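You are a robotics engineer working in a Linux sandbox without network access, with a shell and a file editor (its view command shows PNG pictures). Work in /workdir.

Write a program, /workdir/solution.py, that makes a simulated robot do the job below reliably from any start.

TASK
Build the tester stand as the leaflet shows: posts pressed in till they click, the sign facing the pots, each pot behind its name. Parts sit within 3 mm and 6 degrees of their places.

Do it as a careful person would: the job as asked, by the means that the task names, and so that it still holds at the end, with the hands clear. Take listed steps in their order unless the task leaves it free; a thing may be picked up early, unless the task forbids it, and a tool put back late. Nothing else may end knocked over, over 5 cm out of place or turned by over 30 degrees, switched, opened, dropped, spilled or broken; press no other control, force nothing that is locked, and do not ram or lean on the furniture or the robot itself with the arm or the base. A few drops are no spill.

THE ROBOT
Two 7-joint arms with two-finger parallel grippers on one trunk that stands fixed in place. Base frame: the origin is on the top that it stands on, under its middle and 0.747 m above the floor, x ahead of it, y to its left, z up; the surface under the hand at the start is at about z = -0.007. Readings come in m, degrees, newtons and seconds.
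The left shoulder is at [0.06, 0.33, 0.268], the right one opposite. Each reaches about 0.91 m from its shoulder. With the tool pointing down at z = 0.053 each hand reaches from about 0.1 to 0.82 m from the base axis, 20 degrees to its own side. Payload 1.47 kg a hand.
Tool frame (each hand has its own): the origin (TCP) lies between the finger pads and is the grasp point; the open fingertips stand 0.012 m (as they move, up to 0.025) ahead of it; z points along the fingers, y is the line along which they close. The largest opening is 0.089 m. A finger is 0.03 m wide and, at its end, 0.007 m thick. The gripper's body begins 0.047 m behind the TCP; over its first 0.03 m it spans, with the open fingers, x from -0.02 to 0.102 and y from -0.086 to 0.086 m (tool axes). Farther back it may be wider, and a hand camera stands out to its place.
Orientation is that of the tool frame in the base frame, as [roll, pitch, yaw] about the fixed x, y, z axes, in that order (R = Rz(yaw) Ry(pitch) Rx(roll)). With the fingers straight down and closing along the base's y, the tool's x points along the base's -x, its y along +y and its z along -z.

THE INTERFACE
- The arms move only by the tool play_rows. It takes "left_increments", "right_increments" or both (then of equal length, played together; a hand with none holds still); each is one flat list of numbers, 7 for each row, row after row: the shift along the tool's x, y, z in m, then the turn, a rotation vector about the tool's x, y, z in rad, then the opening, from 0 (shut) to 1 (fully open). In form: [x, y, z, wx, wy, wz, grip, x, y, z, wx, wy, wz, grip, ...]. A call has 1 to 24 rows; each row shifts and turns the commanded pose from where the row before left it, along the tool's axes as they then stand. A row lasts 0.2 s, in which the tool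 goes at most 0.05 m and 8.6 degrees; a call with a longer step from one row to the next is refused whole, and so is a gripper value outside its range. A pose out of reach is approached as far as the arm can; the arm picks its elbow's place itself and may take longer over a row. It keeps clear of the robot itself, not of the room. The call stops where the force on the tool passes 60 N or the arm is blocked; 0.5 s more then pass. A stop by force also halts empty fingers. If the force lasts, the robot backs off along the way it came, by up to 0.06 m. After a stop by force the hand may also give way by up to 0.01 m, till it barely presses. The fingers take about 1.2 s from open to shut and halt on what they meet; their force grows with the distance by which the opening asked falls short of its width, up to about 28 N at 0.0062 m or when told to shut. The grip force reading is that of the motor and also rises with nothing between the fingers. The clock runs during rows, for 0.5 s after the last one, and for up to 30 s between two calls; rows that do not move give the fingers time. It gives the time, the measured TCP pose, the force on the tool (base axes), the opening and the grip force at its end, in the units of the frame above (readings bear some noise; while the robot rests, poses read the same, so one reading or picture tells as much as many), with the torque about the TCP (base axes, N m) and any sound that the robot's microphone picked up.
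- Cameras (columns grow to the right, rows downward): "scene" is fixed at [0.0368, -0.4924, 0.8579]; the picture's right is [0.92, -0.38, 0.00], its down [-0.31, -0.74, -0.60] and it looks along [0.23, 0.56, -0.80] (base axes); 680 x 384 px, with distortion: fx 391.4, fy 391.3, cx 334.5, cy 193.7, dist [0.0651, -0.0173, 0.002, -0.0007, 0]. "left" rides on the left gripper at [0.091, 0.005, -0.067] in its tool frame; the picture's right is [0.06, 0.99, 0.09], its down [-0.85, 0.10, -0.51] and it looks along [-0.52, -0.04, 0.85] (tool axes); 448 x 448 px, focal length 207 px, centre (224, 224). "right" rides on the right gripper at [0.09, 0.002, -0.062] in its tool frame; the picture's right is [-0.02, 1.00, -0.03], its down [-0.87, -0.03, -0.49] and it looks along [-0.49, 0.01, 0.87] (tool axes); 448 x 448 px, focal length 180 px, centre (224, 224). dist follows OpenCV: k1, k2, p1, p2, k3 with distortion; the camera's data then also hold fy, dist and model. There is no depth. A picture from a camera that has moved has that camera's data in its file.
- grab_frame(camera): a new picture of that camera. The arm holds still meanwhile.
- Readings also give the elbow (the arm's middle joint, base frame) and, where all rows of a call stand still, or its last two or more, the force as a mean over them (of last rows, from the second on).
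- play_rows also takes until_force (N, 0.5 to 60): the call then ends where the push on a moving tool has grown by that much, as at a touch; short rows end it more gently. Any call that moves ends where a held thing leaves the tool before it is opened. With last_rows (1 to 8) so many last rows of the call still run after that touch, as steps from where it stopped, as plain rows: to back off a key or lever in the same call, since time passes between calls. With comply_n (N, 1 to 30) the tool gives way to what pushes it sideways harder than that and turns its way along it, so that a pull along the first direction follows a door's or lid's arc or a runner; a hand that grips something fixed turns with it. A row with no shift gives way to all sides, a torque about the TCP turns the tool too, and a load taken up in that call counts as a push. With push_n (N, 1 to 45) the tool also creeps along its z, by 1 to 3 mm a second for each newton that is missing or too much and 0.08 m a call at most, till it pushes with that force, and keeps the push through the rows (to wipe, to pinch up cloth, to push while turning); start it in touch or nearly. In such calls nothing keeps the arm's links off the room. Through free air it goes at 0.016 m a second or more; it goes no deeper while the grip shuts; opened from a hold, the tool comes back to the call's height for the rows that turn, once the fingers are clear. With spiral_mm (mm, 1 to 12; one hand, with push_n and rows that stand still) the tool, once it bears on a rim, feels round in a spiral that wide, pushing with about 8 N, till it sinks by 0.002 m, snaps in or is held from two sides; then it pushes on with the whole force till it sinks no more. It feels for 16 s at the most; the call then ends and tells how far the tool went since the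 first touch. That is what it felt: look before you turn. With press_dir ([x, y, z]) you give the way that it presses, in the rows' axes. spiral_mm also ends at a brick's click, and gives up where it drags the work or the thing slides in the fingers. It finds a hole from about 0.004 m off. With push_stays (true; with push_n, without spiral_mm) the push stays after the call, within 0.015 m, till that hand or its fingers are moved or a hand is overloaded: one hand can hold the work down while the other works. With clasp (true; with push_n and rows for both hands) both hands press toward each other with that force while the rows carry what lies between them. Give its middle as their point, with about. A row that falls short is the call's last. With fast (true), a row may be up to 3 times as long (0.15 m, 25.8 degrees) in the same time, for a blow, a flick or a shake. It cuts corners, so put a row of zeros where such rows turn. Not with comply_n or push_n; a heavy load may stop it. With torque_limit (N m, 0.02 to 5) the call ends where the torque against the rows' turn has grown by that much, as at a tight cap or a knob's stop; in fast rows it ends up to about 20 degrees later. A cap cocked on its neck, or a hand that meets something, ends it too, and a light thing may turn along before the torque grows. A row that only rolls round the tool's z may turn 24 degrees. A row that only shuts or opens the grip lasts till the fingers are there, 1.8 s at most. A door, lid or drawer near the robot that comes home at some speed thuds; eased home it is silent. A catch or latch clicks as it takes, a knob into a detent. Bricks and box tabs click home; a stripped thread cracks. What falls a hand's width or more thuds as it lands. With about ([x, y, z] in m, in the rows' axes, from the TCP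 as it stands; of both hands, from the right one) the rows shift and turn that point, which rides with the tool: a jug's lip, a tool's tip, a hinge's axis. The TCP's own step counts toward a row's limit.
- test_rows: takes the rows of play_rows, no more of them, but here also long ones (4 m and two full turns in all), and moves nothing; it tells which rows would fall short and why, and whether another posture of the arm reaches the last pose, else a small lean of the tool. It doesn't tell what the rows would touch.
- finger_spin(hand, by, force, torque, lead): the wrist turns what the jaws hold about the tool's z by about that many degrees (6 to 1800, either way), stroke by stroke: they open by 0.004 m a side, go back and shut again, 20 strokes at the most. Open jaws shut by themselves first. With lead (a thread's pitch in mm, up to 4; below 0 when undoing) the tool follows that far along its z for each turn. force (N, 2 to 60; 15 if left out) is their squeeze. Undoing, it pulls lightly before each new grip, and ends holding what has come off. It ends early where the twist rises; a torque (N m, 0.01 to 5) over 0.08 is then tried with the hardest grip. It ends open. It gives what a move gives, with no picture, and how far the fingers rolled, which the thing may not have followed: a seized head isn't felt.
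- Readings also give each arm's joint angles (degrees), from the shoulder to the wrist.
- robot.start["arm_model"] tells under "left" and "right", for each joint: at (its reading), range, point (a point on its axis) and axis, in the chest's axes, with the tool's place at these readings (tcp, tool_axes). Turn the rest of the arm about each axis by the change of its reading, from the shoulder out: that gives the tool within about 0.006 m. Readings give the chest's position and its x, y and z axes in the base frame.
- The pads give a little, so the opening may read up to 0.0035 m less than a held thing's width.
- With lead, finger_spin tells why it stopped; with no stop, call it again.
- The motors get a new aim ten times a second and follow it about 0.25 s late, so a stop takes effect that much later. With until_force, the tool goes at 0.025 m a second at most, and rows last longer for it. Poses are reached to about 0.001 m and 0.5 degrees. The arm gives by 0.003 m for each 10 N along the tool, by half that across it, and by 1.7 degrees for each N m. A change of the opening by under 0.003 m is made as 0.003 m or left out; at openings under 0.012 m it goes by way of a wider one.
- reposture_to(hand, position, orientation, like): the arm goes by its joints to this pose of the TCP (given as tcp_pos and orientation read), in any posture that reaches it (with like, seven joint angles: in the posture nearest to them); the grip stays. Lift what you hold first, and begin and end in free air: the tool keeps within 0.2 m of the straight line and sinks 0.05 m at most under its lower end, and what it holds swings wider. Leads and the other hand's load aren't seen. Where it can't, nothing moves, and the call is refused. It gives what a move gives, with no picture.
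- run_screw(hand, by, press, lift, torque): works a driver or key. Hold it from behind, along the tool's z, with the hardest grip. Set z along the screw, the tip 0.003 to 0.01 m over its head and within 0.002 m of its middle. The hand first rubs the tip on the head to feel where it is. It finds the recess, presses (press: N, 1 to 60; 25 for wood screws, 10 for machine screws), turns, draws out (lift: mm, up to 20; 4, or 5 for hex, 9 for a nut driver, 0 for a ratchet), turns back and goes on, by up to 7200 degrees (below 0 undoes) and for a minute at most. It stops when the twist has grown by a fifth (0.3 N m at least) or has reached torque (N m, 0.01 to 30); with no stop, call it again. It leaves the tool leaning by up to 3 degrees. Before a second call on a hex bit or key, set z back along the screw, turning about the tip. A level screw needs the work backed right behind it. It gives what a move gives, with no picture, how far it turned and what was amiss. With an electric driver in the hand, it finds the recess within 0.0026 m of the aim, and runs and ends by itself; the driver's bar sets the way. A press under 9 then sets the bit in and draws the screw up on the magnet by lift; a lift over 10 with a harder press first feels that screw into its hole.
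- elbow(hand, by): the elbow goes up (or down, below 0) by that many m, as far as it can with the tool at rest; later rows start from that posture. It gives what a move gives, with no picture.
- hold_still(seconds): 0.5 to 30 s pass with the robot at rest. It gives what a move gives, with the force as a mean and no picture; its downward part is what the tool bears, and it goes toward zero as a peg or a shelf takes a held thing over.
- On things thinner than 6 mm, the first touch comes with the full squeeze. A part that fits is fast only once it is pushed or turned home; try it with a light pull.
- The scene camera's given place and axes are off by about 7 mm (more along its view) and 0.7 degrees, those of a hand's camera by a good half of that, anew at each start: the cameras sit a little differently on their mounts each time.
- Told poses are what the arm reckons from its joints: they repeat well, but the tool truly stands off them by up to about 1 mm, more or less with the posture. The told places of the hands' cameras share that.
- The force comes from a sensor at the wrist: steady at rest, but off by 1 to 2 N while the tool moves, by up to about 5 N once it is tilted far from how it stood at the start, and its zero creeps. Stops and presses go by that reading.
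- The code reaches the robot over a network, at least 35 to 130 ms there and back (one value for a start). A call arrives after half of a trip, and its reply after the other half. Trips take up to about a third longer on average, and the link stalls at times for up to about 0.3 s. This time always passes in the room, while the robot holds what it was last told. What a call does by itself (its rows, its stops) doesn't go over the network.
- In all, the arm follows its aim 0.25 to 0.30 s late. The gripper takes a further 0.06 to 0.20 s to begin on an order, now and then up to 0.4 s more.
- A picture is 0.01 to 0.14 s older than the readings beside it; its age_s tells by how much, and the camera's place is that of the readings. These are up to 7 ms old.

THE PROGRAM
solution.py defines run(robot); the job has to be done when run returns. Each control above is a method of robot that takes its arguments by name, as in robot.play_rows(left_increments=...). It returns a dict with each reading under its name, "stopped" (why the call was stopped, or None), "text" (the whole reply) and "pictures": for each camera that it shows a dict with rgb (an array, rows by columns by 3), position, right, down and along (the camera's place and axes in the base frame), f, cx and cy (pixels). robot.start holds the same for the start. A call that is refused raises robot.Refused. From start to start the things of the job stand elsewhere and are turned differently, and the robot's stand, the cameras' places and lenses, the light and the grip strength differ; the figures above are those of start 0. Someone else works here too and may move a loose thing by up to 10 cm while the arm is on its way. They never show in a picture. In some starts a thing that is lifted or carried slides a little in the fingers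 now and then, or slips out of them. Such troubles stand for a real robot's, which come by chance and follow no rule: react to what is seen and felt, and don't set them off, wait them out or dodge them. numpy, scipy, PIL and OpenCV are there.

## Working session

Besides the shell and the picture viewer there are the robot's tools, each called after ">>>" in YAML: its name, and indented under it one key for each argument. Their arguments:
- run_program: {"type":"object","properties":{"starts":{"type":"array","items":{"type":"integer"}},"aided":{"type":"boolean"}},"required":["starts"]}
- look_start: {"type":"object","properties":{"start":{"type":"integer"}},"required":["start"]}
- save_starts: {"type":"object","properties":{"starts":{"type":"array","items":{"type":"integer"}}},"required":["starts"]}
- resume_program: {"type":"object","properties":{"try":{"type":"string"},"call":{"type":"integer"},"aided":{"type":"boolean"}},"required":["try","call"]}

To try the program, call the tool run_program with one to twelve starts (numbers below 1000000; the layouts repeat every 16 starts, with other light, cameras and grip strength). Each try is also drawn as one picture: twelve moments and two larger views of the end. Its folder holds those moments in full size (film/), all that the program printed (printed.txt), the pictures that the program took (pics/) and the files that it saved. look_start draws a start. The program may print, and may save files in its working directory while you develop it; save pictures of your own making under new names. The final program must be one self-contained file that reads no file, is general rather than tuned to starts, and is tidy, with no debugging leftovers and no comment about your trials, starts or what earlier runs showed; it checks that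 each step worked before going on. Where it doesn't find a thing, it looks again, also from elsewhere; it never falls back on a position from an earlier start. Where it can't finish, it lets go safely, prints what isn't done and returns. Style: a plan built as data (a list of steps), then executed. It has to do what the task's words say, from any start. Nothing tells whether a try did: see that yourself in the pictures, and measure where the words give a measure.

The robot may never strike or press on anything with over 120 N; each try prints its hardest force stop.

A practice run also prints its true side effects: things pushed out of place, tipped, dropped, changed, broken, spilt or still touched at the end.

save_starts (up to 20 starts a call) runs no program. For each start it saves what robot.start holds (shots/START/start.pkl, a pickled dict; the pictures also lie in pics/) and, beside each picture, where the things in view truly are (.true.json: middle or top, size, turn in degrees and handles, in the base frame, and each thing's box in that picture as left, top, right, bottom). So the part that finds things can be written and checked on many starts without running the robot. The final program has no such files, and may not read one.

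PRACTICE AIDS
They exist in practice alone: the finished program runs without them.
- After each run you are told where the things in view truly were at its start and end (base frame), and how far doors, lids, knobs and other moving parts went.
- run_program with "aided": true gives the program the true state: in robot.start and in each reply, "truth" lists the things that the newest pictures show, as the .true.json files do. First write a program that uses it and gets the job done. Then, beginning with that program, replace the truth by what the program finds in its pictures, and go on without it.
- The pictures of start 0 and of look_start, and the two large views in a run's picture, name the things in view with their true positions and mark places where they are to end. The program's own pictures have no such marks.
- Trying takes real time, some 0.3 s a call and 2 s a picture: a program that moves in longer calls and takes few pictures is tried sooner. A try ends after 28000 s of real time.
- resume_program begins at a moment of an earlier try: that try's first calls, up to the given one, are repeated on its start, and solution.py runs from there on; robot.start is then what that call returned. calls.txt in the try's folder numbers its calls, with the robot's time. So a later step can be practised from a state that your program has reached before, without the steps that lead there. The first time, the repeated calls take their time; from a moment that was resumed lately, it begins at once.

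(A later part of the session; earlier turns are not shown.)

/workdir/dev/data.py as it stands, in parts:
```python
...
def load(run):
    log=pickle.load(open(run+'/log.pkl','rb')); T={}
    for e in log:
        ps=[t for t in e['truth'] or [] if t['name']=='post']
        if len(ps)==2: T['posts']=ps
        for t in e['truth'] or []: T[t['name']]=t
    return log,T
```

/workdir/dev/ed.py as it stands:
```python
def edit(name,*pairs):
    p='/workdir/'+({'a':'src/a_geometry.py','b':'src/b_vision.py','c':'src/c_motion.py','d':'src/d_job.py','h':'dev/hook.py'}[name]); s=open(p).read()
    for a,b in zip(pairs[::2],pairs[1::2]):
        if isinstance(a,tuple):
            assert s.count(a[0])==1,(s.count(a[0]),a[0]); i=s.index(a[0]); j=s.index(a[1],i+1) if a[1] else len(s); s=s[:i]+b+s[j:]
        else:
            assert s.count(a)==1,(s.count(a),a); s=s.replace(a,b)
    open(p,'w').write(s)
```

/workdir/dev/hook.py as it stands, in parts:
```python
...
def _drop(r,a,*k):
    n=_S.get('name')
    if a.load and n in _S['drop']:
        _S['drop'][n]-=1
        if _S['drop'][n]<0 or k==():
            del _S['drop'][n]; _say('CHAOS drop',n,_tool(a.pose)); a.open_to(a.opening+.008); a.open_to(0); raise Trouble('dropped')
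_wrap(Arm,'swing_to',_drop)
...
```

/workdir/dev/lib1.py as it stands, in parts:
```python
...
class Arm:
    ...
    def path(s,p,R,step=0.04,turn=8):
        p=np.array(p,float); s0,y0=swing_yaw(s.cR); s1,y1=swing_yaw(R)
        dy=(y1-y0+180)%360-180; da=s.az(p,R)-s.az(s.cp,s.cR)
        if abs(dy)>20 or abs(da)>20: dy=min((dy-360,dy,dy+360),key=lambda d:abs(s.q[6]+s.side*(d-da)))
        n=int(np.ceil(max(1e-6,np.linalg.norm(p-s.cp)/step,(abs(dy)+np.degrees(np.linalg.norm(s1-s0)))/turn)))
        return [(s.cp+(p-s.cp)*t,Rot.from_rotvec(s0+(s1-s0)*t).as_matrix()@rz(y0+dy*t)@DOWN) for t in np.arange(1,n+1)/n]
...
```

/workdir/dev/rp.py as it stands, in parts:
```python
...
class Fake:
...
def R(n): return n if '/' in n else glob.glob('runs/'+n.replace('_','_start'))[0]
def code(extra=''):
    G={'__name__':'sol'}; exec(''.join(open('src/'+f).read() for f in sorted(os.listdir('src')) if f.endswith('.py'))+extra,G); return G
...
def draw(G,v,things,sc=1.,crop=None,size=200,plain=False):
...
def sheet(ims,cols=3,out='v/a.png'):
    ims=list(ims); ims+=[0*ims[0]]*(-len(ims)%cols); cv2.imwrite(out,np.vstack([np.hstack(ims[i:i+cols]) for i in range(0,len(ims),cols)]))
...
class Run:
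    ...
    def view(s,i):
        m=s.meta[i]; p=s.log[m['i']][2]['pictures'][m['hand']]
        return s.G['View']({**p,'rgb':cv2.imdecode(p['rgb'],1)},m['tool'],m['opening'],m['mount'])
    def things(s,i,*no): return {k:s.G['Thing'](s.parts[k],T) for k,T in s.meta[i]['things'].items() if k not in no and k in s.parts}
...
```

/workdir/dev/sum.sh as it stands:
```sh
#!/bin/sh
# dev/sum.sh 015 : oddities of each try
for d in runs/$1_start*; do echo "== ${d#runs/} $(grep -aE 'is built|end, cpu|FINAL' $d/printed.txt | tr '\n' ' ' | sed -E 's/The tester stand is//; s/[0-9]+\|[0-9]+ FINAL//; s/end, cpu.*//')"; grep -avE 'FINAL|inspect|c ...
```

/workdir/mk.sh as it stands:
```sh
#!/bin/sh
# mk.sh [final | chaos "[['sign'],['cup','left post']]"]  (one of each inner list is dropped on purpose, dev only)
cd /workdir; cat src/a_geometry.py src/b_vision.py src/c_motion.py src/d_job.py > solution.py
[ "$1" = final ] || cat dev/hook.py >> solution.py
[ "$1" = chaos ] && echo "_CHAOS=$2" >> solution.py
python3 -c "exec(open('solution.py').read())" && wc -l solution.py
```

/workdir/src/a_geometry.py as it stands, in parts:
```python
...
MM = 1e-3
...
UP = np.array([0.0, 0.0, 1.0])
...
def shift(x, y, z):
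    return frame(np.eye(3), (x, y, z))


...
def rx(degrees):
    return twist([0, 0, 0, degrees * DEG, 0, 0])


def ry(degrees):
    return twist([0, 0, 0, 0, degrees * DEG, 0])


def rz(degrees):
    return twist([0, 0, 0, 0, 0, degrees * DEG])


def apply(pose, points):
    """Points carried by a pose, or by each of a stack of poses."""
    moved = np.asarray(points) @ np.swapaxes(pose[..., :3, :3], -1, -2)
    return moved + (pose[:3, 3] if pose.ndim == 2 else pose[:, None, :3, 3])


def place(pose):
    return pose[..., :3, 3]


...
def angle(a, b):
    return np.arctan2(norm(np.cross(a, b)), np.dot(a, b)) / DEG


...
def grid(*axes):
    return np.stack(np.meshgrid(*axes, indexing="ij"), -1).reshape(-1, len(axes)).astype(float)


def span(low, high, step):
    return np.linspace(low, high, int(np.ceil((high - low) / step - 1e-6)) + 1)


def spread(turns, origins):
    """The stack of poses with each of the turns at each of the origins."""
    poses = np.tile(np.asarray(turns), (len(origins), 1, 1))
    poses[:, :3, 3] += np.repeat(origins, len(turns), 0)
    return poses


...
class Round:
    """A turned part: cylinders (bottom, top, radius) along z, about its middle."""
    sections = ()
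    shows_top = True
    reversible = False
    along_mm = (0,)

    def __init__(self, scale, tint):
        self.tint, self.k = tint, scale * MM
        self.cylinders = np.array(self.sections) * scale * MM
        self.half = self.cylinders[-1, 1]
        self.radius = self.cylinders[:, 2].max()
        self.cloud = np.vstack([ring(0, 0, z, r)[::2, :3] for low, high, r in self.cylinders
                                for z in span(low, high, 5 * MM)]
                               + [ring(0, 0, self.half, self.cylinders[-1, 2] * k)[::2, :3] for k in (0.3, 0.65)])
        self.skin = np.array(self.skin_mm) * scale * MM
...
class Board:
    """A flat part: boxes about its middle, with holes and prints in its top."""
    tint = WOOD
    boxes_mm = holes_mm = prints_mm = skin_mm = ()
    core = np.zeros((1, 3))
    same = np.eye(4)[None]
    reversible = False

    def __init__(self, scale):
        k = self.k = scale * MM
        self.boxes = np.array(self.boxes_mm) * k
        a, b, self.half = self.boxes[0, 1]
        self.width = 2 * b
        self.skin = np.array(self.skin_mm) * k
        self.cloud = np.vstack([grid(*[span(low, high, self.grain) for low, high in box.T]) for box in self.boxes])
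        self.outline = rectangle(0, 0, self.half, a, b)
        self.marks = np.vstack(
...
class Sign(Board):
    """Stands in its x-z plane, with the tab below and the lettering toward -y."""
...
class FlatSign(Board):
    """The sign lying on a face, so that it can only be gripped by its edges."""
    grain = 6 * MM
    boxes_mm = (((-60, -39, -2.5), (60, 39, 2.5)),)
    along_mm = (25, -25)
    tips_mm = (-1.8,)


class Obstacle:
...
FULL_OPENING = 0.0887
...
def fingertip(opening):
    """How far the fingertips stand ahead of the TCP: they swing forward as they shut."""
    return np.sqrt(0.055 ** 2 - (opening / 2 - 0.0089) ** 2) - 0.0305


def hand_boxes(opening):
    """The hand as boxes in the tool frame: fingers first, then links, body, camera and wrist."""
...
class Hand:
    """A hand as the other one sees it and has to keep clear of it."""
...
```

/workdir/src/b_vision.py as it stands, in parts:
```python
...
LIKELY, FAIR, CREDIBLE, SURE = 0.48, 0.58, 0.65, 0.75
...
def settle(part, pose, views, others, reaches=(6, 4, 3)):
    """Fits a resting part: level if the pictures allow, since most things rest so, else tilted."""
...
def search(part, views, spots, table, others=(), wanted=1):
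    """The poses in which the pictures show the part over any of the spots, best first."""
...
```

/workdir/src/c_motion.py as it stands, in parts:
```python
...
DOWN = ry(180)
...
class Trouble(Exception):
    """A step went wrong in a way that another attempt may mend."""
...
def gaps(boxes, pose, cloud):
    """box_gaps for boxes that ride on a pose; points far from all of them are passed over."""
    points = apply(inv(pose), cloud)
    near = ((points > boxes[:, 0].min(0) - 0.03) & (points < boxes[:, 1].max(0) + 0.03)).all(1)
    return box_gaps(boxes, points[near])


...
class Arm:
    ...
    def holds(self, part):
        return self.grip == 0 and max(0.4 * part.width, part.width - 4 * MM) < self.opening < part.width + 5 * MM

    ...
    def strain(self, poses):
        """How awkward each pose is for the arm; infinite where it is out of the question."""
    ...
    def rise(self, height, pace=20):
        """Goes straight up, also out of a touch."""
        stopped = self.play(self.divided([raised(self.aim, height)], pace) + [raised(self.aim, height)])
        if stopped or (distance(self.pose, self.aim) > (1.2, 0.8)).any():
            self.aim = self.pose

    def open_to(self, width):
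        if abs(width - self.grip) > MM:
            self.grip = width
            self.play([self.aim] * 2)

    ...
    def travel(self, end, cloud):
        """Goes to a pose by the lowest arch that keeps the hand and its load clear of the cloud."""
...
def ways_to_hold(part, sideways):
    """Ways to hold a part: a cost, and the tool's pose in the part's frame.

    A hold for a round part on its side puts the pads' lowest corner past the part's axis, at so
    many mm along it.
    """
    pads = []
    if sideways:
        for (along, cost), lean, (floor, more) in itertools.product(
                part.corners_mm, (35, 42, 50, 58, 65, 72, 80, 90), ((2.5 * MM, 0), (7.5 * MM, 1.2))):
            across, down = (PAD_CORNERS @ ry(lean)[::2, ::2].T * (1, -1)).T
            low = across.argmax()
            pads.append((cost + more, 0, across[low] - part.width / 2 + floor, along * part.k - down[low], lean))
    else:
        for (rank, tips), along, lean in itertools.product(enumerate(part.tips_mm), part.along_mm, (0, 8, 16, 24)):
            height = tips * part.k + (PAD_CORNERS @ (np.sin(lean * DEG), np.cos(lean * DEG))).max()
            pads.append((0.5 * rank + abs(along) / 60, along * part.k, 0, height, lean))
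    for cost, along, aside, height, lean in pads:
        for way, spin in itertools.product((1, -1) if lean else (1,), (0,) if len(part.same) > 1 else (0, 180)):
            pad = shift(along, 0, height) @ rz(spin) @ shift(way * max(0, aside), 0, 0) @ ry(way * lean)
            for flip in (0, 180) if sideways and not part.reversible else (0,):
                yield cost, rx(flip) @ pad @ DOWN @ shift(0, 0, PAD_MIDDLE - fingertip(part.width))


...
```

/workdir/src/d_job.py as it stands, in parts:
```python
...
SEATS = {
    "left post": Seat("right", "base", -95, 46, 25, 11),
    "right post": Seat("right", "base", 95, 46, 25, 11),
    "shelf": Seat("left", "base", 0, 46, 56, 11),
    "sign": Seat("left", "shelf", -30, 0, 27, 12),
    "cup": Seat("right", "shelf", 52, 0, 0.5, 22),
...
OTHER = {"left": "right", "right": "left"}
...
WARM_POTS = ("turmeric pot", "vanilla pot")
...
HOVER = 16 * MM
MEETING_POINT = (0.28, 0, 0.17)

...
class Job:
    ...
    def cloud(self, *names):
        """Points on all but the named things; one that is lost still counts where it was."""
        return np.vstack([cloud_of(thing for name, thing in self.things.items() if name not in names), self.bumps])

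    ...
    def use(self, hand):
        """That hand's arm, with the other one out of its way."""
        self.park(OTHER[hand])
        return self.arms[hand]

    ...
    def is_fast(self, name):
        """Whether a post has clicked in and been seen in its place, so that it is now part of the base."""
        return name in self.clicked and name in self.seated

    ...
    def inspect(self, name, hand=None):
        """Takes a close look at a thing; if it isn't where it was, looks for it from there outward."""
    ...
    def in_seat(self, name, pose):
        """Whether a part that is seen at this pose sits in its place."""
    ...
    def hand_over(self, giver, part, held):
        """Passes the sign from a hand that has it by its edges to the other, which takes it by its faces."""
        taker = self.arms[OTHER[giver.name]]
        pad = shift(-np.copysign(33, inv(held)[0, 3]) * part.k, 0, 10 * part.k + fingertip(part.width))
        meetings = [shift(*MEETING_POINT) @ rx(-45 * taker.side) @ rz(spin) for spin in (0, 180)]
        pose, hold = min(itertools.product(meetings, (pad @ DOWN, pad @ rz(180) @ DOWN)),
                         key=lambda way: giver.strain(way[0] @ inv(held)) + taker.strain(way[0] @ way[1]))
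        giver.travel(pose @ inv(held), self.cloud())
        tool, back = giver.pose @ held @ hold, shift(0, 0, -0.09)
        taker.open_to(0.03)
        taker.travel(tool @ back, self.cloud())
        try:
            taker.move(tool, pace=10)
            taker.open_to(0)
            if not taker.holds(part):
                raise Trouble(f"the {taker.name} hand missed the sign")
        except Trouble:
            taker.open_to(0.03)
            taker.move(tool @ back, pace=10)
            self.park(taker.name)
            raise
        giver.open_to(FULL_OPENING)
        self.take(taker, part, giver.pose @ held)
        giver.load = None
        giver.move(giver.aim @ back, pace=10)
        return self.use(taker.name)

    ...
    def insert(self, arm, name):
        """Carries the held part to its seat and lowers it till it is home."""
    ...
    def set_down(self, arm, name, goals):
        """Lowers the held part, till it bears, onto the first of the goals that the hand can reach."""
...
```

```bash
cd /workdir && export OPENBLAS_NUM_THREADS=1 && grep -c "glows.clear" src/d_job.py; python3 - <<'E'
import sys; sys.path.insert(0,'dev')
from ed import edit
edit('d',
("        known = [name for name in self.parts if name not in self.lost]\n","        sought = {*sought, *known}\n"),
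'''        spots = middle[:2] + grid(*[span(-radius, radius, 3 * MM)] * 2)
        spots = spots[spots[:, 0] > 0.06]
        known = [name for name in self.parts if name not in self.lost]
        for name in known:
            if norm((place(self.things[name].pose) - middle)[:2]) < radius and not self.is_fast(name):
                self.confirm(name, views, spots, name in sought)
        if self.lost.issuperset(WARM_POTS):
            self.glows.clear()
''',
'''        spots = middle[:2] + grid(*[span(-radius, radius, 3 * MM)] * 2)
        spots = spots[spots[:, 0] > 0.06]
        for part in dict''','''        for part in dict''',
'''                    if found.score > (LIKELY if name in self.felt_home else SURE) and self.in_seat(name, found.pose):
''','''                    enough = LIKELY if name in self.felt_home else SURE if name in WARM_POTS else FAIR
                    if found.score > enough and self.in_seat(name, found.pose):
''',
'if self.lost.isdisjoint(WARM_POTS) and self.glows["turmeric pot"]','if len(self.glows) == 2 and self.glows["turmeric pot"]',
'def confirm(self, name, views, closely):','def confirm(self, name, views, spots, closely):',
'''            found = settle(part, pose, views, others, (4, 3))
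            if found.score < LIKELY:
''','''            found = settle(part, pose, views, others, (4, 3))
            if closely and LIKELY < found.score < SURE and name in set(SEATS) - self.felt_home:
                found = max([found, *search(part, views, spots, self.table, others)],
                            key=lambda f: f.score - 0.08 * (f is not found))
            if found.score < LIKELY:
''',
'elif closely or name in WARM_POTS or distance','elif closely or distance',
'        if name in WARM_POTS:\n            self.glows[name]','        if name in WARM_POTS and name not in self.glows:\n            self.glows[name]',
'''            self.inspect(name)
            if self.seats[name].host in self.lost:
''','''            self.inspect(name)
            while name in WARM_POTS and len(self.glows) < 2:
                self.inspect(next(pot for pot in WARM_POTS if pot not in self.glows))
            if self.seats[name].host in self.lost:
''',
'''            if arm.load:
                self.set_down(self.use(arm.name), name, refuges)
''','''            if arm.load and arm.holds(arm.load.part):
                arm.rise(np.clip(self.table + 0.2 - arm.aim[2, 3], 0, 0.04))
                self.set_down(self.use(arm.name), name, refuges)
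''')
E
cat > dev/w3.py <<'E'
import sys,re,itertools; sys.path.insert(0,'dev')
from rp import *
G=code(); globals().update({k:v for k,v in G.items() if not k.startswith('__') and k not in('run',)})
job=Job(Fake(R('016_7'))); part=Sign(1); flat=FlatSign(1)
for gn in ('left','right'):
  giver=job.arms[gn]; taker=job.arms[OTHER[gn]]
  for sg in (1,-1):
    flip=rx(-90*sg)
    for cost,h in ways_to_hold(flat,False):
        if angle(h[:3,2],-UP)>17 or 1<angle(h[:3,2],-UP)<9: continue
        held=inv(h)@inv(flip)
        pad = shift(-np.copysign(33, inv(held)[0, 3]) * part.k, 0, 10 * part.k + fingertip(part.width))
        out=[]
        for hold in (pad@DOWN,pad@rz(180)@DOWN):
            room=min(gaps(hand_boxes(0.03),hold@shift(0,0,-b),apply(inv(held),Hand(FULL_OPENING).cloud)).min() for b in (0,.03,.06,.09))
            ways=list(itertools.product((0.24,0.3,.36),range(-60,61,15),(25,35,45,55,65),(-30,-15,0,15,30),(0,180)))
            M=np.array([shift(x,0,.17)@rz(y)@rx(-l*taker.side)@ry(p)@rz(s) for x,y,l,p,s in ways])
            c=giver.strain(M@inv(held))+taker.strain(M@hold)+giver.strain(M@inv(held)@shift(0,0,-.09))+taker.strain(M@hold@shift(0,0,-.09))
            out.append('room %.0f best %.1f %s n %d'%(room/MM,c.min(),ways[c.argmin()],np.isfinite(c).sum()))
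        print(gn,sg,np.round(place(inv(held))/MM),'x',np.round(inv(held)[:3,0],1),' | '.join(out))
E
python3 dev/w3.py
```

```text
0
left 1 [25. 14.  0.] x [-1. -0. -0.] room 15 best 8.2 (0.24, -60, 45, 0, 0) n 313 | room 15 best 8.5 (0.24, 60, 45, 0, 0) n 293
left 1 [25. 14.  0.] x [ 1. -0.  0.] room 15 best 7.9 (0.24, -60, 45, 0, 0) n 329 | room 15 best 7.8 (0.3, 0, 45, 0, 0) n 348
left 1 [25. 16.  0.] x [-1.   0.3  0. ] room 24 best 8.2 (0.36, -60, 45, -15, 0) n 286 | room 23 best 8.8 (0.36, 30, 25, -15, 0) n 280
left 1 [25. 16.  0.] x [1.  0.3 0. ] room 3 best 8.2 (0.24, -60, 45, 0, 0) n 317 | room 3 best 7.8 (0.36, -15, 45, 15, 0) n 310
left 1 [25. 16.  0.] x [-1.  -0.3 -0. ] room 3 best 8.2 (0.36, 60, 45, 15, 0) n 354 | room 3 best 7.9 (0.24, 45, 45, 15, 0) n 323
left 1 [25. 16.  0.] x [ 1.  -0.3  0. ] room 24 best 7.9 (0.24, -45, 45, -15, 0) n 366 | room 23 best 7.9 (0.36, 15, 45, -15, 0) n 400
left 1 [-25.  14.   0.] x [-1. -0. -0.] room 15 best 8.2 (0.24, 60, 45, 0, 0) n 322 | room 15 best 7.9 (0.24, 60, 45, 0, 0) n 319
left 1 [-25.  14.   0.] x [ 1. -0.  0.] room 15 best 8.1 (0.24, -60, 45, 0, 0) n 330 | room 15 best 7.8 (0.36, 0, 45, 0, 0) n 369
left 1 [-25.  16.   0.] x [-1.   0.3  0. ] room 3 best 8.2 (0.3, -60, 45, -15, 0) n 278 | room 3 best 8.9 (0.36, 15, 25, -15, 0) n 291
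left 1 [-25.  16.   0.] x [1.  0.3 0. ] room 23 best 8.4 (0.24, -60, 35, 0, 0) n 316 | room 24 best 7.8 (0.36, -30, 45, 15, 0) n 333
left 1 [-25.  16.   0.] x [-1.  -0.3 -0. ] room 23 best 8.5 (0.24, 60, 55, 15, 0) n 356 | room 24 best 7.9 (0.3, 45, 45, 15, 0) n 347
left 1 [-25.  16.   0.] x [ 1.  -0.3  0. ] room 3 best 7.9 (0.24, -45, 45, -15, 0) n 347 | room 3 best 7.9 (0.3, 15, 45, -15, 0) n 404
left -1 [ 25. -14.   0.] x [-1.  0. -0.] room 15 best 7.8 (0.36, 0, 45, 0, 180) n 369 | room 15 best 8.1 (0.24, -60, 45, 0, 180) n 330
left -1 [ 25. -14.   0.] x [ 1.  0. -0.] room 15 best 7.9 (0.24, 60, 45, 0, 180) n 319 | room 15 best 8.2 (0.24, 60, 45, 0, 180) n 322
left -1 [ 25. -16.   0.] x [-1.  -0.3  0. ] room 24 best 7.8 (0.36, -30, 45, 15, 180) n 333 | room 23 best 8.4 (0.24, -60, 35, 0, 180) n 316
left -1 [ 25. -16.   0.] x [ 1.  -0.3 -0. ] room 3 best 8.9 (0.36, 15, 25, -15, 180) n 291 | room 3 best 8.2 (0.3, -60, 45, -15, 180) n 278
left -1 [ 25. -16.   0.] x [-1.   0.3 -0. ] room 3 best 7.9 (0.3, 15, 45, -15, 180) n 404 | room 3 best 7.9 (0.24, -45, 45, -15, 180) n 347
left -1 [ 25. -16.   0.] x [ 1.   0.3 -0. ] room 24 best 7.9 (0.3, 45, 45, 15, 180) n 347 | room 23 best 8.5 (0.24, 60, 55, 15, 180) n 356
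left -1 [-25. -14.   0.] x [-1.  0. -0.] room 15 best 7.8 (0.3, 0, 45, 0, 180) n 348 | room 15 best 7.9 (0.24, -60, 45, 0, 180) n 329
left -1 [-25. -14.   0.] x [ 1.  0. -0.] room 15 best 8.5 (0.24, 60, 45, 0, 180) n 293 | room 15 best 8.2 (0.24, -60, 45, 0, 180) n 313
left -1 [-25. -16.   0.] x [-1.  -0.3  0. ] room 3 best 7.8 (0.36, -15, 45, 15, 180) n 310 | room 3 best 8.2 (0.24, -60, 45, 0, 180) n 317
left -1 [-25. -16.   0.] x [ 1.  -0.3 -0. ] room 23 best 8.8 (0.36, 30, 25, -15, 180) n 280 | room 24 best 8.2 (0.36, -60, 45, -15, 180) n 286
left -1 [-25. -16.   0.] x [-1.   0.3 -0. ] room 23 best 7.9 (0.36, 15, 45, -15, 180) n 400 | room 24 best 7.9 (0.24, -45, 45, -15, 180) n 366
left -1 [-25. -16.   0.] x [ 1.   0.3 -0. ] room 3 best 7.9 (0.24, 45, 45, 15, 180) n 323 | room 3 best 8.2 (0.36, 60, 45, 15, 180) n 354
right 1 [25. 14.  0.] x [-1. -0. -0.] room 15 best 7.8 (0.36, 0, 45, 0, 180) n 369 | room 15 best 8.1 (0.24, 60, 45, 0, 180) n 330
right 1 [25. 14.  0.] x [ 1. -0.  0.] room 15 best 7.9 (0.24, -60, 45, 0, 180) n 319 | room 15 best 8.2 (0.24, -60, 45, 0, 180) n 322
right 1 [25. 16.  0.] x [-1.   0.3  0. ] room 24 best 7.8 (0.36, 30, 45, 15, 180) n 333 | room 23 best 8.4 (0.24, 60, 35, 0, 180) n 316
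right 1 [25. 16.  0.] x [1.  0.3 0. ] room 3 best 8.9 (0.36, -15, 25, -15, 180) n 291 | room 3 best 8.2 (0.3, 60, 45, -15, 180) n 278
right 1 [25. 16.  0.] x [-1.  -0.3 -0. ] room 3 best 7.9 (0.3, -15, 45, -15, 180) n 404 | room 3 best 7.9 (0.24, 45, 45, -15, 180) n 347
right 1 [25. 16.  0.] x [ 1.  -0.3  0. ] room 24 best 7.9 (0.3, -45, 45, 15, 180) n 347 | room 23 best 8.5 (0.24, -60, 55, 15, 180) n 356
right 1 [-25.  14.   0.] x [-1. -0. -0.] room 15 best 7.8 (0.3, 0, 45, 0, 180) n 348 | room 15 best 7.9 (0.24, 60, 45, 0, 180) n 329
right 1 [-25.  14.   0.] x [ 1. -0.  0.] room 15 best 8.5 (0.24, -60, 45, 0, 180) n 293 | room 15 best 8.2 (0.24, 60, 45, 0, 180) n 313
right 1 [-25.  16.   0.] x [-1.   0.3  0. ] room 3 best 7.8 (0.36, 15, 45, 15, 180) n 310 | room 3 best 8.2 (0.24, 60, 45, 0, 180) n 317
right 1 [-25.  16.   0.] x [1.  0.3 0. ] room 23 best 8.8 (0.36, -30, 25, -15, 180) n 280 | room 24 best 8.2 (0.36, 60, 45, -15, 180) n 286
right 1 [-25.  16.   0.] x [-1.  -0.3 -0. ] room 23 best 7.9 (0.36, -15, 45, -15, 180) n 400 | room 24 best 7.9 (0.24, 45, 45, -15, 180) n 366
right 1 [-25.  16.   0.] x [ 1.  -0.3  0. ] room 3 best 7.9 (0.24, -45, 45, 15, 180) n 323 | room 3 best 8.2 (0.36, -60, 45, 15, 180) n 354
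right -1 [ 25. -14.   0.] x [-1.  0. -0.] room 15 best 8.2 (0.24, 60, 45, 0, 0) n 313 | room 15 best 8.5 (0.24, -60, 45, 0, 0) n 293
right -1 [ 25. -14.   0.] x [ 1.  0. -0.] room 15 best 7.9 (0.24, 60, 45, 0, 0) n 329 | room 15 best 7.8 (0.3, 0, 45, 0, 0) n 348
right -1 [ 25. -16.   0.] x [-1.  -0.3  0. ] room 24 best 8.2 (0.36, 60, 45, -15, 0) n 286 | room 23 best 8.8 (0.36, -30, 25, -15, 0) n 280
right -1 [ 25. -16.   0.] x [ 1.  -0.3 -0. ] room 3 best 8.2 (0.24, 60, 45, 0, 0) n 317 | room 3 best 7.8 (0.36, 15, 45, 15, 0) n 310
right -1 [ 25. -16.   0.] x [-1.   0.3 -0. ] room 3 best 8.2 (0.36, -60, 45, 15, 0) n 354 | room 3 best 7.9 (0.24, -45, 45, 15, 0) n 323
right -1 [ 25. -16.   0.] x [ 1.   0.3 -0. ] room 24 best 7.9 (0.24, 45, 45, -15, 0) n 366 | room 23 best 7.9 (0.36, -15, 45, -15, 0) n 400
right -1 [-25. -14.   0.] x [-1.  0. -0.] room 15 best 8.2 (0.24, -60, 45, 0, 0) n 322 | room 15 best 7.9 (0.24, -60, 45, 0, 0) n 319
right -1 [-25. -14.   0.] x [ 1.  0. -0.] room 15 best 8.1 (0.24, 60, 45, 0, 0) n 330 | room 15 best 7.8 (0.36, 0, 45, 0, 0) n 369
right -1 [-25. -16.   0.] x [-1.  -0.3  0. ] room 3 best 8.2 (0.3, 60, 45, -15, 0) n 278 | room 3 best 8.9 (0.36, -15, 25, -15, 0) n 291
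right -1 [-25. -16.   0.] x [ 1.  -0.3 -0. ] room 23 best 8.4 (0.24, 60, 35, 0, 0) n 316 | room 24 best 7.8 (0.36, 30, 45, 15, 0) n 333
right -1 [-25. -16.   0.] x [-1.   0.3 -0. ] room 23 best 8.5 (0.24, -60, 55, 15, 0) n 356 | room 24 best 7.9 (0.3, -45, 45, 15, 0) n 347
right -1 [-25. -16.   0.] x [ 1.   0.3 -0. ] room 3 best 7.9 (0.24, 45, 45, -15, 0) n 347 | room 3 best 7.9 (0.3, -15, 45, -15, 0) n 404
```

```bash
cd /workdir && export OPENBLAS_NUM_THREADS=1 && python3 - <<'E'
import sys; sys.path.insert(0,'dev')
from ed import edit
edit('d',
("        meetings = [shift(*MEETING_POINT)","        taker.open_to(0.03)\n        taker.travel"),
'''        holds, back = (pad @ DOWN, pad @ rz(180) @ DOWN), shift(0, 0, -0.09)
        meetings = spread([rz(yaw) @ rx(-lean * taker.side) @ ry(pitch) @ rz(spin) for yaw, lean, pitch, spin
                           in grid(span(-60, 60, 15), (35, 45, 55), (-15, 0, 15), (0, 180))], [MEETING_POINT])
        costs = 2 * abs(meetings[:, 0, 2]) + [
            sum(giver.strain(meetings @ inv(held) @ off) + taker.strain(meetings @ hold @ off)
                for off in (np.eye(4), back)) for hold in holds]
        if costs.min() == np.inf:
            raise Trouble("the hands can't meet")
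        way, where = np.unravel_index(costs.argmin(), costs.shape)
        giver.travel(meetings[where] @ inv(held), self.cloud())
        if not giver.holds(giver.load.part):
            raise Trouble("the sign slipped out")
        tool = giver.pose @ held @ holds[way]
''','MEETING_POINT = (0.28, 0, 0.17)','MEETING_POINT = (0.3, 0, 0.18)')
edit('a',"    along_mm = (0,)\n","    along_mm = (0,)\n    leans = (0, 8, 16, 24)\n",
"    same = np.eye(4)[None]\n    reversible = False\n","    same = np.eye(4)[None]\n    reversible = False\n    leans = (0, 8, 16, 24)\n",
"    tips_mm = (-1.8,)\n","    tips_mm = (-1.8,)\n    leans = (0, 8)\n")
edit('c',"part.along_mm, (0, 8, 16, 24))","part.along_mm, part.leans)")
edit('h',"a.open_to(a.opening+.008); a.open_to(0); raise","a.open_to(a.opening+.008); a.rise(.06*(k==())+.001); a.open_to(0); raise")
E
./mk.sh chaos "[['sign'],['cup','lemongrass pot','turmeric pot','vanilla pot']]"
```

```text
1934 solution.py
```

>>> run_program:
  starts: [6,8,14,2,3,9]
  aided: true

```text
start 6: the program ran to its end; ended at 622 s after 465 calls; force stops 0; side effects: tester orange was dropped, not set down; picture: runs/018_start6/film.png
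truly, at the start (base frame, m): top shelf middle [0.226, 0.347, 0.015], turned -91.0 degrees; sign middle [0.329, 0.344, 0.037], turned 89.0 degrees; spatula cup middle [0.228, -0.279, 0.019], turned 27.0 degrees; lemongrass tester middle [0.234, -0.159, 0.017], turned -157.0 degrees; turmeric tester middle [0.335, -0.279, 0.017], turned -73.0 degrees; vanilla tester middle [0.244, -0.219, 0.017], turned -23.0 degrees; post middle [0.328, -0.156, 0.037], turned -180.0 degrees; post middle [0.327, -0.217, 0.037], turned -90.0 degrees; tester stand leaflet middle [0.509, 0.046, 0.118], turned -97.0 degrees; ribbon reel middle [0.533, -0.345, 0.008], turned -129.0 degrees; card pack middle [0.6, -0.248, 0.009], turned -121.0 degrees; tester pot tray middle [0.271, -0.217, 0.003], turned -90.0 degrees; tester stand base middle [0.247, 0.059, 0.002], turned -91.0 degrees; twine spool middle [0.65, -0.441, 0.037], turned -63.0 degrees
truly, at the end (base frame, m): top shelf middle [0.287, 0.059, 0.063], turned -92.0 degrees; sign middle [0.288, 0.087, 0.094], turned -91.0 degrees; spatula cup middle [0.286, 0.01, 0.069], turned -60.0 degrees; lemongrass tester middle [0.221, 0.131, 0.018], turned -83.0 degrees; turmeric tester middle [0.22, 0.06, 0.018], turned 92.0 degrees; vanilla tester middle [0.219, -0.011, 0.018], turned 121.0 degrees; post middle [0.29, 0.147, 0.034], turned -156.0 degrees
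                                                                                                                                                                                                                                                                                                                                                                                                                                                                                                                                                                                                                                                                                                                                                                                                                                                                                                                                                                                                                                                                                                                                                                                                                                                                                                                                                                                                                                                                                                                                                                                                                                                                                                                                                                                                                                                                                                                                                                                                                                                                                                                                                                                                                                                                                                                                                                                                                                                                                                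                                                                                                  .

start 8: the program ran to its end; ended at 643 s after 485 calls; force stops 0; side effects: none; picture: runs/018_start8/film.png
truly, at the start (base frame, m): top shelf middle [0.223, 0.44, 0.014], turned 155.0 degrees; sign middle [0.383, 0.392, 0.043], turned 85.0 degrees; spatula cup middle [0.221, -0.097, 0.025], turned 116.0 degrees; lemongrass tester middle [0.23, -0.248, 0.022], turned 25.0 degrees; turmeric tester middle [0.235, -0.171, 0.022], turned 123.0 degrees; vanilla tester middle [0.333, -0.227, 0.022], turned 76.0 degrees; post middle [0.351, -0.107, 0.043], turned 27.0 degrees; post middle [0.347, -0.172, 0.043], turned -93.0 degrees; tester stand leaflet middle [0.54, 0.083, 0.141], turned -94.0 degrees; tester pot tray middle [0.287, -0.169, 0.008], turned -93.0 degrees; tester stand base middle [0.269, 0.101, 0.006], turned -93.0 degrees; card pack middle [0.618, -0.234, 0.013], turned -119.0 degrees; tester board tray middle [0.323, 0.397, 0.006], turned -95.0 degrees; ribbon reel middle [0.567, -0.336, 0.01], turned -95.0 degrees; twine spool middle [0.648, -0.409, 0.042], turned -115.0 degrees; mailer bundle middle [0.639, 0.47, 0.019], turned -93.0 degrees
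truly, at the end (base frame, m): top shelf middle [0.315, 0.098, 0.072], turned -93.0 degrees; sign middle [0.317, 0.129, 0.105], turned -93.0 degrees; spatula cup middle [0.313, 0.046, 0.078], turned 76.0 degrees; lemongrass tester middle [0.246, 0.177, 0.023], turned 137.0 degrees; turmeric tester middle [0.243, 0.102, 0.023], turned -97.0 degrees; vanilla tester middle [0.239, 0.027, 0.023], turned -152.0 degrees; post middle [0.31, 0.003, 0.04], turned -72.0 degrees
                                                                                                                                                                                                                                                                                                                                                                                                                                                                                                                                                                                                                                                                                                                                                                                                                                                                                                                                                                                                                                                                                                                                                                                                                                                                                                                                                                                                                                                                                                                                                                                                                                                                                                                                                                                                                                                                                                                                                                                                   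                                                                                                                                                                                                                                                                                                                                                                                                                                                                                                                                                                                               .

start 14: the program ran to its end; ended at 563 s after 421 calls; force stops 0; side effects: none; picture: runs/018_start14/film.png
truly, at the start (base frame, m): top shelf middle [0.217, 0.299, 0.015], turned -86.0 degrees; sign middle [0.322, 0.306, 0.037], turned 94.0 degrees; spatula cup middle [0.381, -0.325, 0.019], turned -123.0 degrees; lemongrass tester middle [0.25, -0.332, 0.017], turned -161.0 degrees; turmeric tester middle [0.252, -0.26, 0.017], turned 133.0 degrees; vanilla tester middle [0.26, -0.204, 0.017], turned -50.0 degrees; post middle [0.362, -0.189, 0.037], turned -84.0 degrees; post middle [0.369, -0.251, 0.037], turned -84.0 degrees; tester stand leaflet middle [0.517, 0.019, 0.116], turned -90.0 degrees; tester stand base middle [0.266, 0.014, 0.001], turned -86.0 degrees; tester pot tray middle [0.312, -0.257, 0.003], turned -84.0 degrees; card pack middle [0.626, -0.238, 0.01], turned -54.0 degrees; ribbon reel middle [0.61, -0.376, 0.007], turned -101.0 degrees; tester board tray middle [0.264, 0.302, 0.002], turned -86.0 degrees
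truly, at the end (base frame, m): top shelf middle [0.31, 0.019, 0.064], turned -86.0 degrees; sign middle [0.308, 0.048, 0.095], turned -86.0 degrees; turmeric tester middle [0.241, 0.014, 0.018], turned -86.0 degrees; vanilla tester middle [0.247, -0.058, 0.018], turned 112.0 degrees; post middle [0.317, -0.072, 0.034], turned -20.0 degrees
                                                                                                                                                                                                                                                                                                                                                                                                                                                                                                                                                                                                                                                                                                                                                                                                                                                                                                                                                                                                                                                                                                                                                                                                                                                                                                                                                                                                                                                                                                                                                                                                                                                                                                                                                                                                                                                                                                                                                                                                                                                                                                                                      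                                                                                                                                                                                                                                                                                                                                                                                                                                                            .

start 2: the program ran to its end; ended at 741 s after 550 calls; force stops 0; side effects: none; picture: runs/018_start2/film.png
truly, at the start (base frame, m): top shelf middle [0.153, 0.509, 0.015], turned 13.0 degrees; sign middle [0.335, 0.493, 0.043], turned 96.0 degrees; spatula cup middle [0.27, -0.052, 0.025], turned 118.0 degrees; lemongrass tester middle [0.256, -0.198, 0.023], turned 159.0 degrees; turmeric tester middle [0.253, -0.12, 0.023], turned 72.0 degrees; vanilla tester middle [0.366, -0.192, 0.023], turned 58.0 degrees; post middle [0.364, -0.047, 0.044], turned -88.0 degrees; post middle [0.367, -0.112, 0.044], turned -85.0 degrees; tester stand leaflet middle [0.519, 0.202, 0.131], turned -81.0 degrees; tester pot tray middle [0.307, -0.115, 0.008], turned -88.0 degrees; tester board tray middle [0.257, 0.492, 0.007], turned -82.0 degrees; mailer bundle middle [0.564, 0.586, 0.02], turned -78.0 degrees; tester stand base middle [0.254, 0.149, 0.007], turned -84.0 degrees; card pack middle [0.643, -0.08, 0.014], turned -110.0 degrees; ribbon reel middle [0.6, -0.208, 0.012], turned -67.0 degrees
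truly, at the end (base frame, m): top shelf middle [0.296, 0.156, 0.072], turned -83.0 degrees; sign middle [0.293, 0.185, 0.105], turned -83.0 degrees; spatula cup middle [0.302, 0.104, 0.079], turned 85.0 degrees; lemongrass tester middle [0.217, 0.222, 0.024], turned -100.0 degrees; turmeric tester middle [0.225, 0.147, 0.024], turned -147.0 degrees; vanilla tester middle [0.235, 0.073, 0.024], turned -142.0 degrees; post middle [0.285, 0.25, 0.041], turned -66.0 degrees; post middle [0.308, 0.061, 0.041], turned -68.0 degrees; tester board tray middle [0.256, 0.492, 0.007], turned -82.0 degrees
                                                                                                                                                                                                                                                                                                                                                                                                                                                                                                                                                                                                                                                                                                                                                                                                                                                                                                                                                                                                                                                                                                                                                                                                                                                                                                                                                                                                                                                                                                                                                                                                                                                                                                                                                                                                                                                                 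                                                                                                                                                                                                                                                                                                                                                                                                                                                                                                                                                                                                                                                                                                                                 .

start 3: the program ran to its end; ended at 383 s after 270 calls; force stops 0; side effects: none; picture: runs/018_start3/film.png
truly, at the start (base frame, m): top shelf middle [0.184, 0.444, 0.01], turned 178.0 degrees; sign middle [0.357, 0.415, 0.04], turned 92.0 degrees; spatula cup middle [0.345, -0.281, 0.021], turned 53.0 degrees; lemongrass tester middle [0.244, -0.178, 0.018], turned 13.0 degrees; turmeric tester middle [0.235, -0.276, 0.018], turned -30.0 degrees; vanilla tester middle [0.248, -0.104, 0.018], turned -105.0 degrees; post middle [0.354, -0.12, 0.04], turned -88.0 degrees; post middle [0.326, -0.201, 0.009], turned -158.0 degrees; tester stand leaflet middle [0.542, 0.119, 0.13], turned -89.0 degrees; tester pot tray middle [0.294, -0.191, 0.003], turned -88.0 degrees; tester stand base middle [0.262, 0.087, 0.001], turned -88.0 degrees; ribbon reel middle [0.585, -0.302, 0.006], turned -82.0 degrees; card pack middle [0.625, -0.172, 0.007], turned -83.0 degrees; twine spool middle [0.68, -0.404, 0.037], turned -123.0 degrees
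truly, at the end (base frame, m): top shelf middle [0.31, 0.088, 0.07], turned -88.0 degrees; sign middle [0.359, 0.262, 0.004], turned -42.0 degrees; vanilla tester middle [0.248, -0.104, 0.018], turned -105.0 degrees; post middle [0.307, 0.189, 0.037], turned -59.0 degrees; post middle [0.314, -0.011, 0.037], turned 75.0 degrees; tester board tray middle [0.293, 0.413, 0.002], turned -88.0 degrees
                                                                                                                                                                                                                                                                                                                                                                                                                                                                                                                                                                                                                                                                                                                                                                                                                                                                                                                                                                                                                                                                                                                                                                                                                                                                                                                                                                                                                                                                                                                                                                                                                                                                                                                                                                                                                                                                                                                                                                                                                                                                            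                                                                                                                                                                                                                                                                                                                                                                                                                                                                                                                      .

start 9: the program ran to its end; ended at 822 s after 575 calls; force stops 0; side effects: none; picture: runs/018_start9/film.png
truly, at the start (base frame, m): top shelf middle [0.216, 0.446, 0.016], turned -86.0 degrees; sign middle [0.317, 0.388, 0.038], turned 94.0 degrees; spatula cup middle [0.275, -0.242, 0.02], turned 105.0 degrees; lemongrass tester middle [0.355, -0.252, 0.018], turned 87.0 degrees; turmeric tester middle [0.267, -0.096, 0.018], turned -147.0 degrees; vanilla tester middle [0.247, -0.179, 0.018], turned -25.0 degrees; post middle [0.357, -0.139, 0.033], turned 112.0 degrees; post middle [0.363, -0.173, 0.038], turned -67.0 degrees; tester stand leaflet middle [0.528, 0.108, 0.134], turned -89.0 degrees; tester pot tray middle [0.305, -0.174, 0.004], turned -90.0 degrees; card pack middle [0.632, -0.186, 0.011], turned -96.0 degrees; ribbon reel middle [0.592, -0.303, 0.007], turned -34.0 degrees; twine spool middle [0.604, -0.411, 0.035], turned -105.0 degrees; tester stand base middle [0.247, 0.076, 0.002], turned -86.0 degrees; tester board tray middle [0.259, 0.384, 0.003], turned -86.0 degrees; mailer bundle middle [0.585, 0.499, 0.017], turned -84.0 degrees
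truly, at the end (base frame, m): top shelf middle [0.291, 0.078, 0.065], turned -86.0 degrees; sign middle [0.289, 0.107, 0.097], turned -86.0 degrees; spatula cup middle [0.294, 0.028, 0.072], turned 8.0 degrees; lemongrass tester middle [0.2, 0.029, 0.03], turned -19.0 degrees; turmeric tester middle [0.267, -0.096, 0.018], turned -147.0 degrees; vanilla tester middle [0.247, -0.179, 0.018], turned -25.0 degrees; post middle [0.285, 0.17, 0.035], turned 75.0 degrees; post middle [0.297, -0.013, 0.035], turned -36.0 degrees; tester board tray middle [0.257, 0.384, 0.003], turned -86.0 degrees
                                                                                                                                                                                                                                                                                                                                                                                                                                                                                                                                                                                                                                                                                                                                                                                                                                                                                                                                                                                                                                                                                                                                                                                                                                                                                                                                                                                                                                                                                                                                                                                                                                                                                                                                                                                                                                                                     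                                                                                                                                                                                                                                                                                                                                                                                                                                                                                                                                                                                                                                                                                                                             .
```

```bash
cd /workdir && dev/sum.sh 018 16
```

```text
== 018_start14  built.  worst 1.2 [] 2 421|563 
219|294 CHAOS drop sign [307.4 47.7 152.1] yaw 94 tilt 0
dropped; looking again
353|471 CHAOS drop turmeric pot [239.1 14.0 70.0] yaw 4 tilt 8
dropped; looking again
== 018_start2  built.  worst 1.1 [] 2 544|741 
234|315 CHAOS drop sign [295.3 184.5 176.1] yaw 96 tilt 0
dropped; looking again
334|451 CHAOS drop lemongrass pot [230.6 189.6 140.1] yaw 16 tilt 16
dropped; looking again
the right arm stopped: it fell short; looking again
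the lemongrass pot seems to have moved; looking again
the lemongrass pot seems to have moved; looking again
423|586 REFUSED reposture_to 
the left arm stopped: it fell short
424|589 REFUSED reposture_to 
the left arm stopped: it fell short
425|590 REFUSED reposture_to 
the left arm stopped: it fell short
433|597 REFUSED reposture_to 
the left arm stopped: it fell short
434|599 REFUSED reposture_to 
== 018_start3  worst 362.2 ['sign [-140.4 54.1 -100.0] yaw -42.0 tilt 84', 'cup [315.8 23.2 -55.1] yaw 53.0 tilt 0', 'lemongrass pot [343.1 1.1 -0.9] yaw 13.0 tilt 0', 'turmeric pot [362.0 -11.0 -0.9] yaw -30.0 tilt 0', 'vanilla pot [111.7 7.4 -0.9] yaw -105.0 tilt 0'] 2 270|383 
133|178   LOST right post v33
246|348 CHAOS drop sign [325.0 218.2 173.9] yaw 151 tilt 0
dropped; looking again
Stopped: no way was found to grip the sign.
t):
  File "solution.py", line 1825, in run
    action(job, subject)
    ~~~~~~^^^^^^^^^^^^^^
  File "solution.py", line 1864, in new
    r=old(*a,**k)
  File "solution.py", line 1752, in mount
    self.transfer(name)
    ~~~~~~~~~~~~~^^^^^^
  File "solution.py", line 1715, in transfer
    arm, option, index = self.choose(name, goals)
                         ~~~~~~~~~~~^^^^^^^^^^^^^
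== 018_start6  built.  worst 1.3 [] 2 465|622 
242|321 CHAOS drop sign [288.0 85.8 150.1] yaw 89 tilt 0
dropped; looking again
398|533 CHAOS drop turmeric pot [217.7 61.5 160.5] yaw -11 tilt 16
399|534   heard thud
dropped; looking again
== 018_start8  built.  worst 1.7 [] 2 485|643 
237|316 CHAOS drop sign [316.8 127.8 161.8] yaw 87 tilt 0
dropped; looking again
the cup seems to have moved; looking again
288|387   LOST cup v72
345|462 CHAOS drop lemongrass pot [266.2 -90.7 162.3] yaw -101 tilt 3
346|464   heard thud
dropped; looking again
== 018_start9  worst 182.2 ['lemongrass pot [116.1 -25.0 11.6] yaw -19.0 tilt 180', 'turmeric pot [173.0 33.4 -0.4] yaw -147.0 tilt 0', 'vanilla pot [182.0 7.9 -0.4] yaw -25.0 tilt 0'] 2 574|821 
257|359 CHAOS drop sign [307.7 294.7 160.7] yaw -147 tilt 1
258|360   heard thud
dropped; looking again
the cup seems to have moved; looking again
367|522   LOST cup v85
430|612 CHAOS drop lemongrass pot [251.0 47.3 195.8] yaw -39 tilt 4
dropped; looking again
496|708 REFUSED reposture_to 
the right arm stopped: it fell short; looking from there
Stopped: the lemongrass pot was not found.
Traceback (most recent call last):
  File "solution.py", line 1825, in run
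    action(job, subject)
    ~~~~~~^^^^^^^^^^^^^^
  File "solution.py", line 1864, in new
    r=old(*a,**k)
```

```bash
cd /workdir && export OPENBLAS_NUM_THREADS=1 && grep -a -A4 'CHAOS drop sign' runs/018_start3/printed.txt | cut -c1-200; grep -a -A40 'CHAOS drop lemon' runs/018_start2/printed.txt | cut -c1-200; python3 - <<'E'
import sys; sys.path.insert(0,'dev')
from rp import *
G=code(); ims=[]
r=Run(G,'018_3'); n=len(r.meta)
ims+=[draw(G,r.view(i),r.things(n-1),plain=True) for i in range(n-3,n)]
r=Run(G,'018_9'); i0=[i for i,m in enumerate(r.meta) if m['n']>430][0]; print(i0,len(r.meta))
ims+=[draw(G,r.view(i),r.things(i0),plain=True) for i in range(i0,i0+3)]
sheet(ims)
E
```

```text
246|348 CHAOS drop sign [325.0 218.2 173.9] yaw 151 tilt 0
dropped; looking again
266|376 inspect sign v64 [358.9 262.0 3.4] yaw -41.8 tilt 84.1 q0.87 ERR [-0.1 0.0 -0.6] tyaw -42.0 ttilt 84
Stopped: no way was found to grip the sign.
Not done: mount sign, mount cup, mount lemongrass pot, mount turmeric pot, mount vanilla pot, review base, park right, park left
334|451 CHAOS drop lemongrass pot [230.6 189.6 140.1] yaw 16 tilt 16
dropped; looking again
354|479 inspect lemongrass pot v88 OFF [-5.5 -1.0 5.2] yaw 84.0 tilt 0.0 q0.54 ERR [-2.6 7.2 -3.0] tyaw -94.0 ttilt 37
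354|479  choose right [215.1 226.2 54.1] yaw 23 tilt 16 cost 1.6 open 59 
the right arm stopped: it fell short; looking again
366|497 inspect lemongrass pot v91 OFF [-5.4 -0.9 5.1] yaw -172.7 tilt 0.0 q0.54 ERR [-2.5 7.1 -3.2] tyaw -94.0 ttilt 37
366|497  choose right [214.4 225.1 54.3] yaw 33 tilt 24 cost 2.4 open 59 
the lemongrass pot seems to have moved; looking again
386|528 inspect lemongrass pot v95 OFF [-5.7 -0.7 5.5] yaw 167.2 tilt 0.0 q0.54 ERR [-2.3 7.3 -2.7] tyaw -94.0 ttilt 37
386|528  choose right [214.9 224.9 54.8] yaw 42 tilt 24 cost 2.4 open 59 
the lemongrass pot seems to have moved; looking again
405|559 inspect lemongrass pot v99 OFF [-5.6 -0.9 5.2] yaw 166.2 tilt 0.0 q0.54 ERR [-2.5 7.3 -3.0] tyaw -94.0 ttilt 37
405|559  choose right [214.6 225.1 54.5] yaw 37 tilt 24 cost 2.1 open 59 
414|579   lower 45.3 went 46.6 F [-0.5 -1.0 0.7]
417|581  picked v102 open 43.2/43.2
422|586   host True [-1.1 -0.2 -0.0]
423|586 REFUSED reposture_to it found no way there; nothing moved
the left arm stopped: it fell short
424|589 REFUSED reposture_to it found no way there; nothing moved
the left arm stopped: it fell short
425|590 REFUSED reposture_to it found no way there; nothing moved
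the left arm stopped: it fell short
426|591   hold v104+0 [217.0 221.6 75.3] yaw 16 tilt 24 slid [-2.6 2.2 -3.4] 0.1 ERR [-1.2 0.2 1.7] tyaw -100.0 ttilt 0 mytilt 0.1
429|594   lower 27.9 went 3.3 F [-0.7 -0.5 1.1]
430|596   lower 24.6 went 0.4 F [-1.3 -1.1 0.8]
432|597   host True [-2.1 -0.2 0.0]
433|597 REFUSED reposture_to it found no way there; nothing moved
the left arm stopped: it fell short
434|599 REFUSED reposture_to it found no way there; nothing moved
the left arm stopped: it fell short
435|599 REFUSED reposture_to it found no way there; nothing moved
the left arm stopped: it fell short
436|600   hold v106+0 [219.5 221.7 79.6] yaw 16 tilt 24 slid [0.0 -0.0 0.0] 0.0 ERR [-1.7 -0.7 1.0] tyaw -100.0 ttilt 1 mytilt 0.1
439|604   lower 28.0 went 6.2 F [-1.2 -1.2 0.9]
440|606   lower 21.8 went 9.4 F [-0.8 -1.3 0.8]
452|623 inspect lemongrass pot v109 OFF [-1.2 1.3 0.9] yaw 139.3 tilt 0.0 q0.82 ERR [-0.1 0.7 0.6] tyaw -100.0 ttilt 0
462|635 inspect turmeric pot v112 [252.6 -119.2 23.4] yaw -0.0 tilt 0.0 q0.96 ERR [-0.4 0.8 0.4] tyaw 72.0 ttilt 0
462|635  choose right [253.5 -118.3 47.8] yaw -135 tilt 8 cost 0.2 open 59 
469|646   lower 44.4 went 44.2 F [-0.5 -0.5 -0.6]
472|648  picked v115 open 43.2/43.2
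479|655   hold v117+0 [223.0 147.2 76.2] yaw 7 tilt 8 slid [0.0 -0.0 0.0] 0.0 ERR [-0.3 0.4 0.6] tyaw -147.0 ttilt 0 mytilt 0.2
101 146
```

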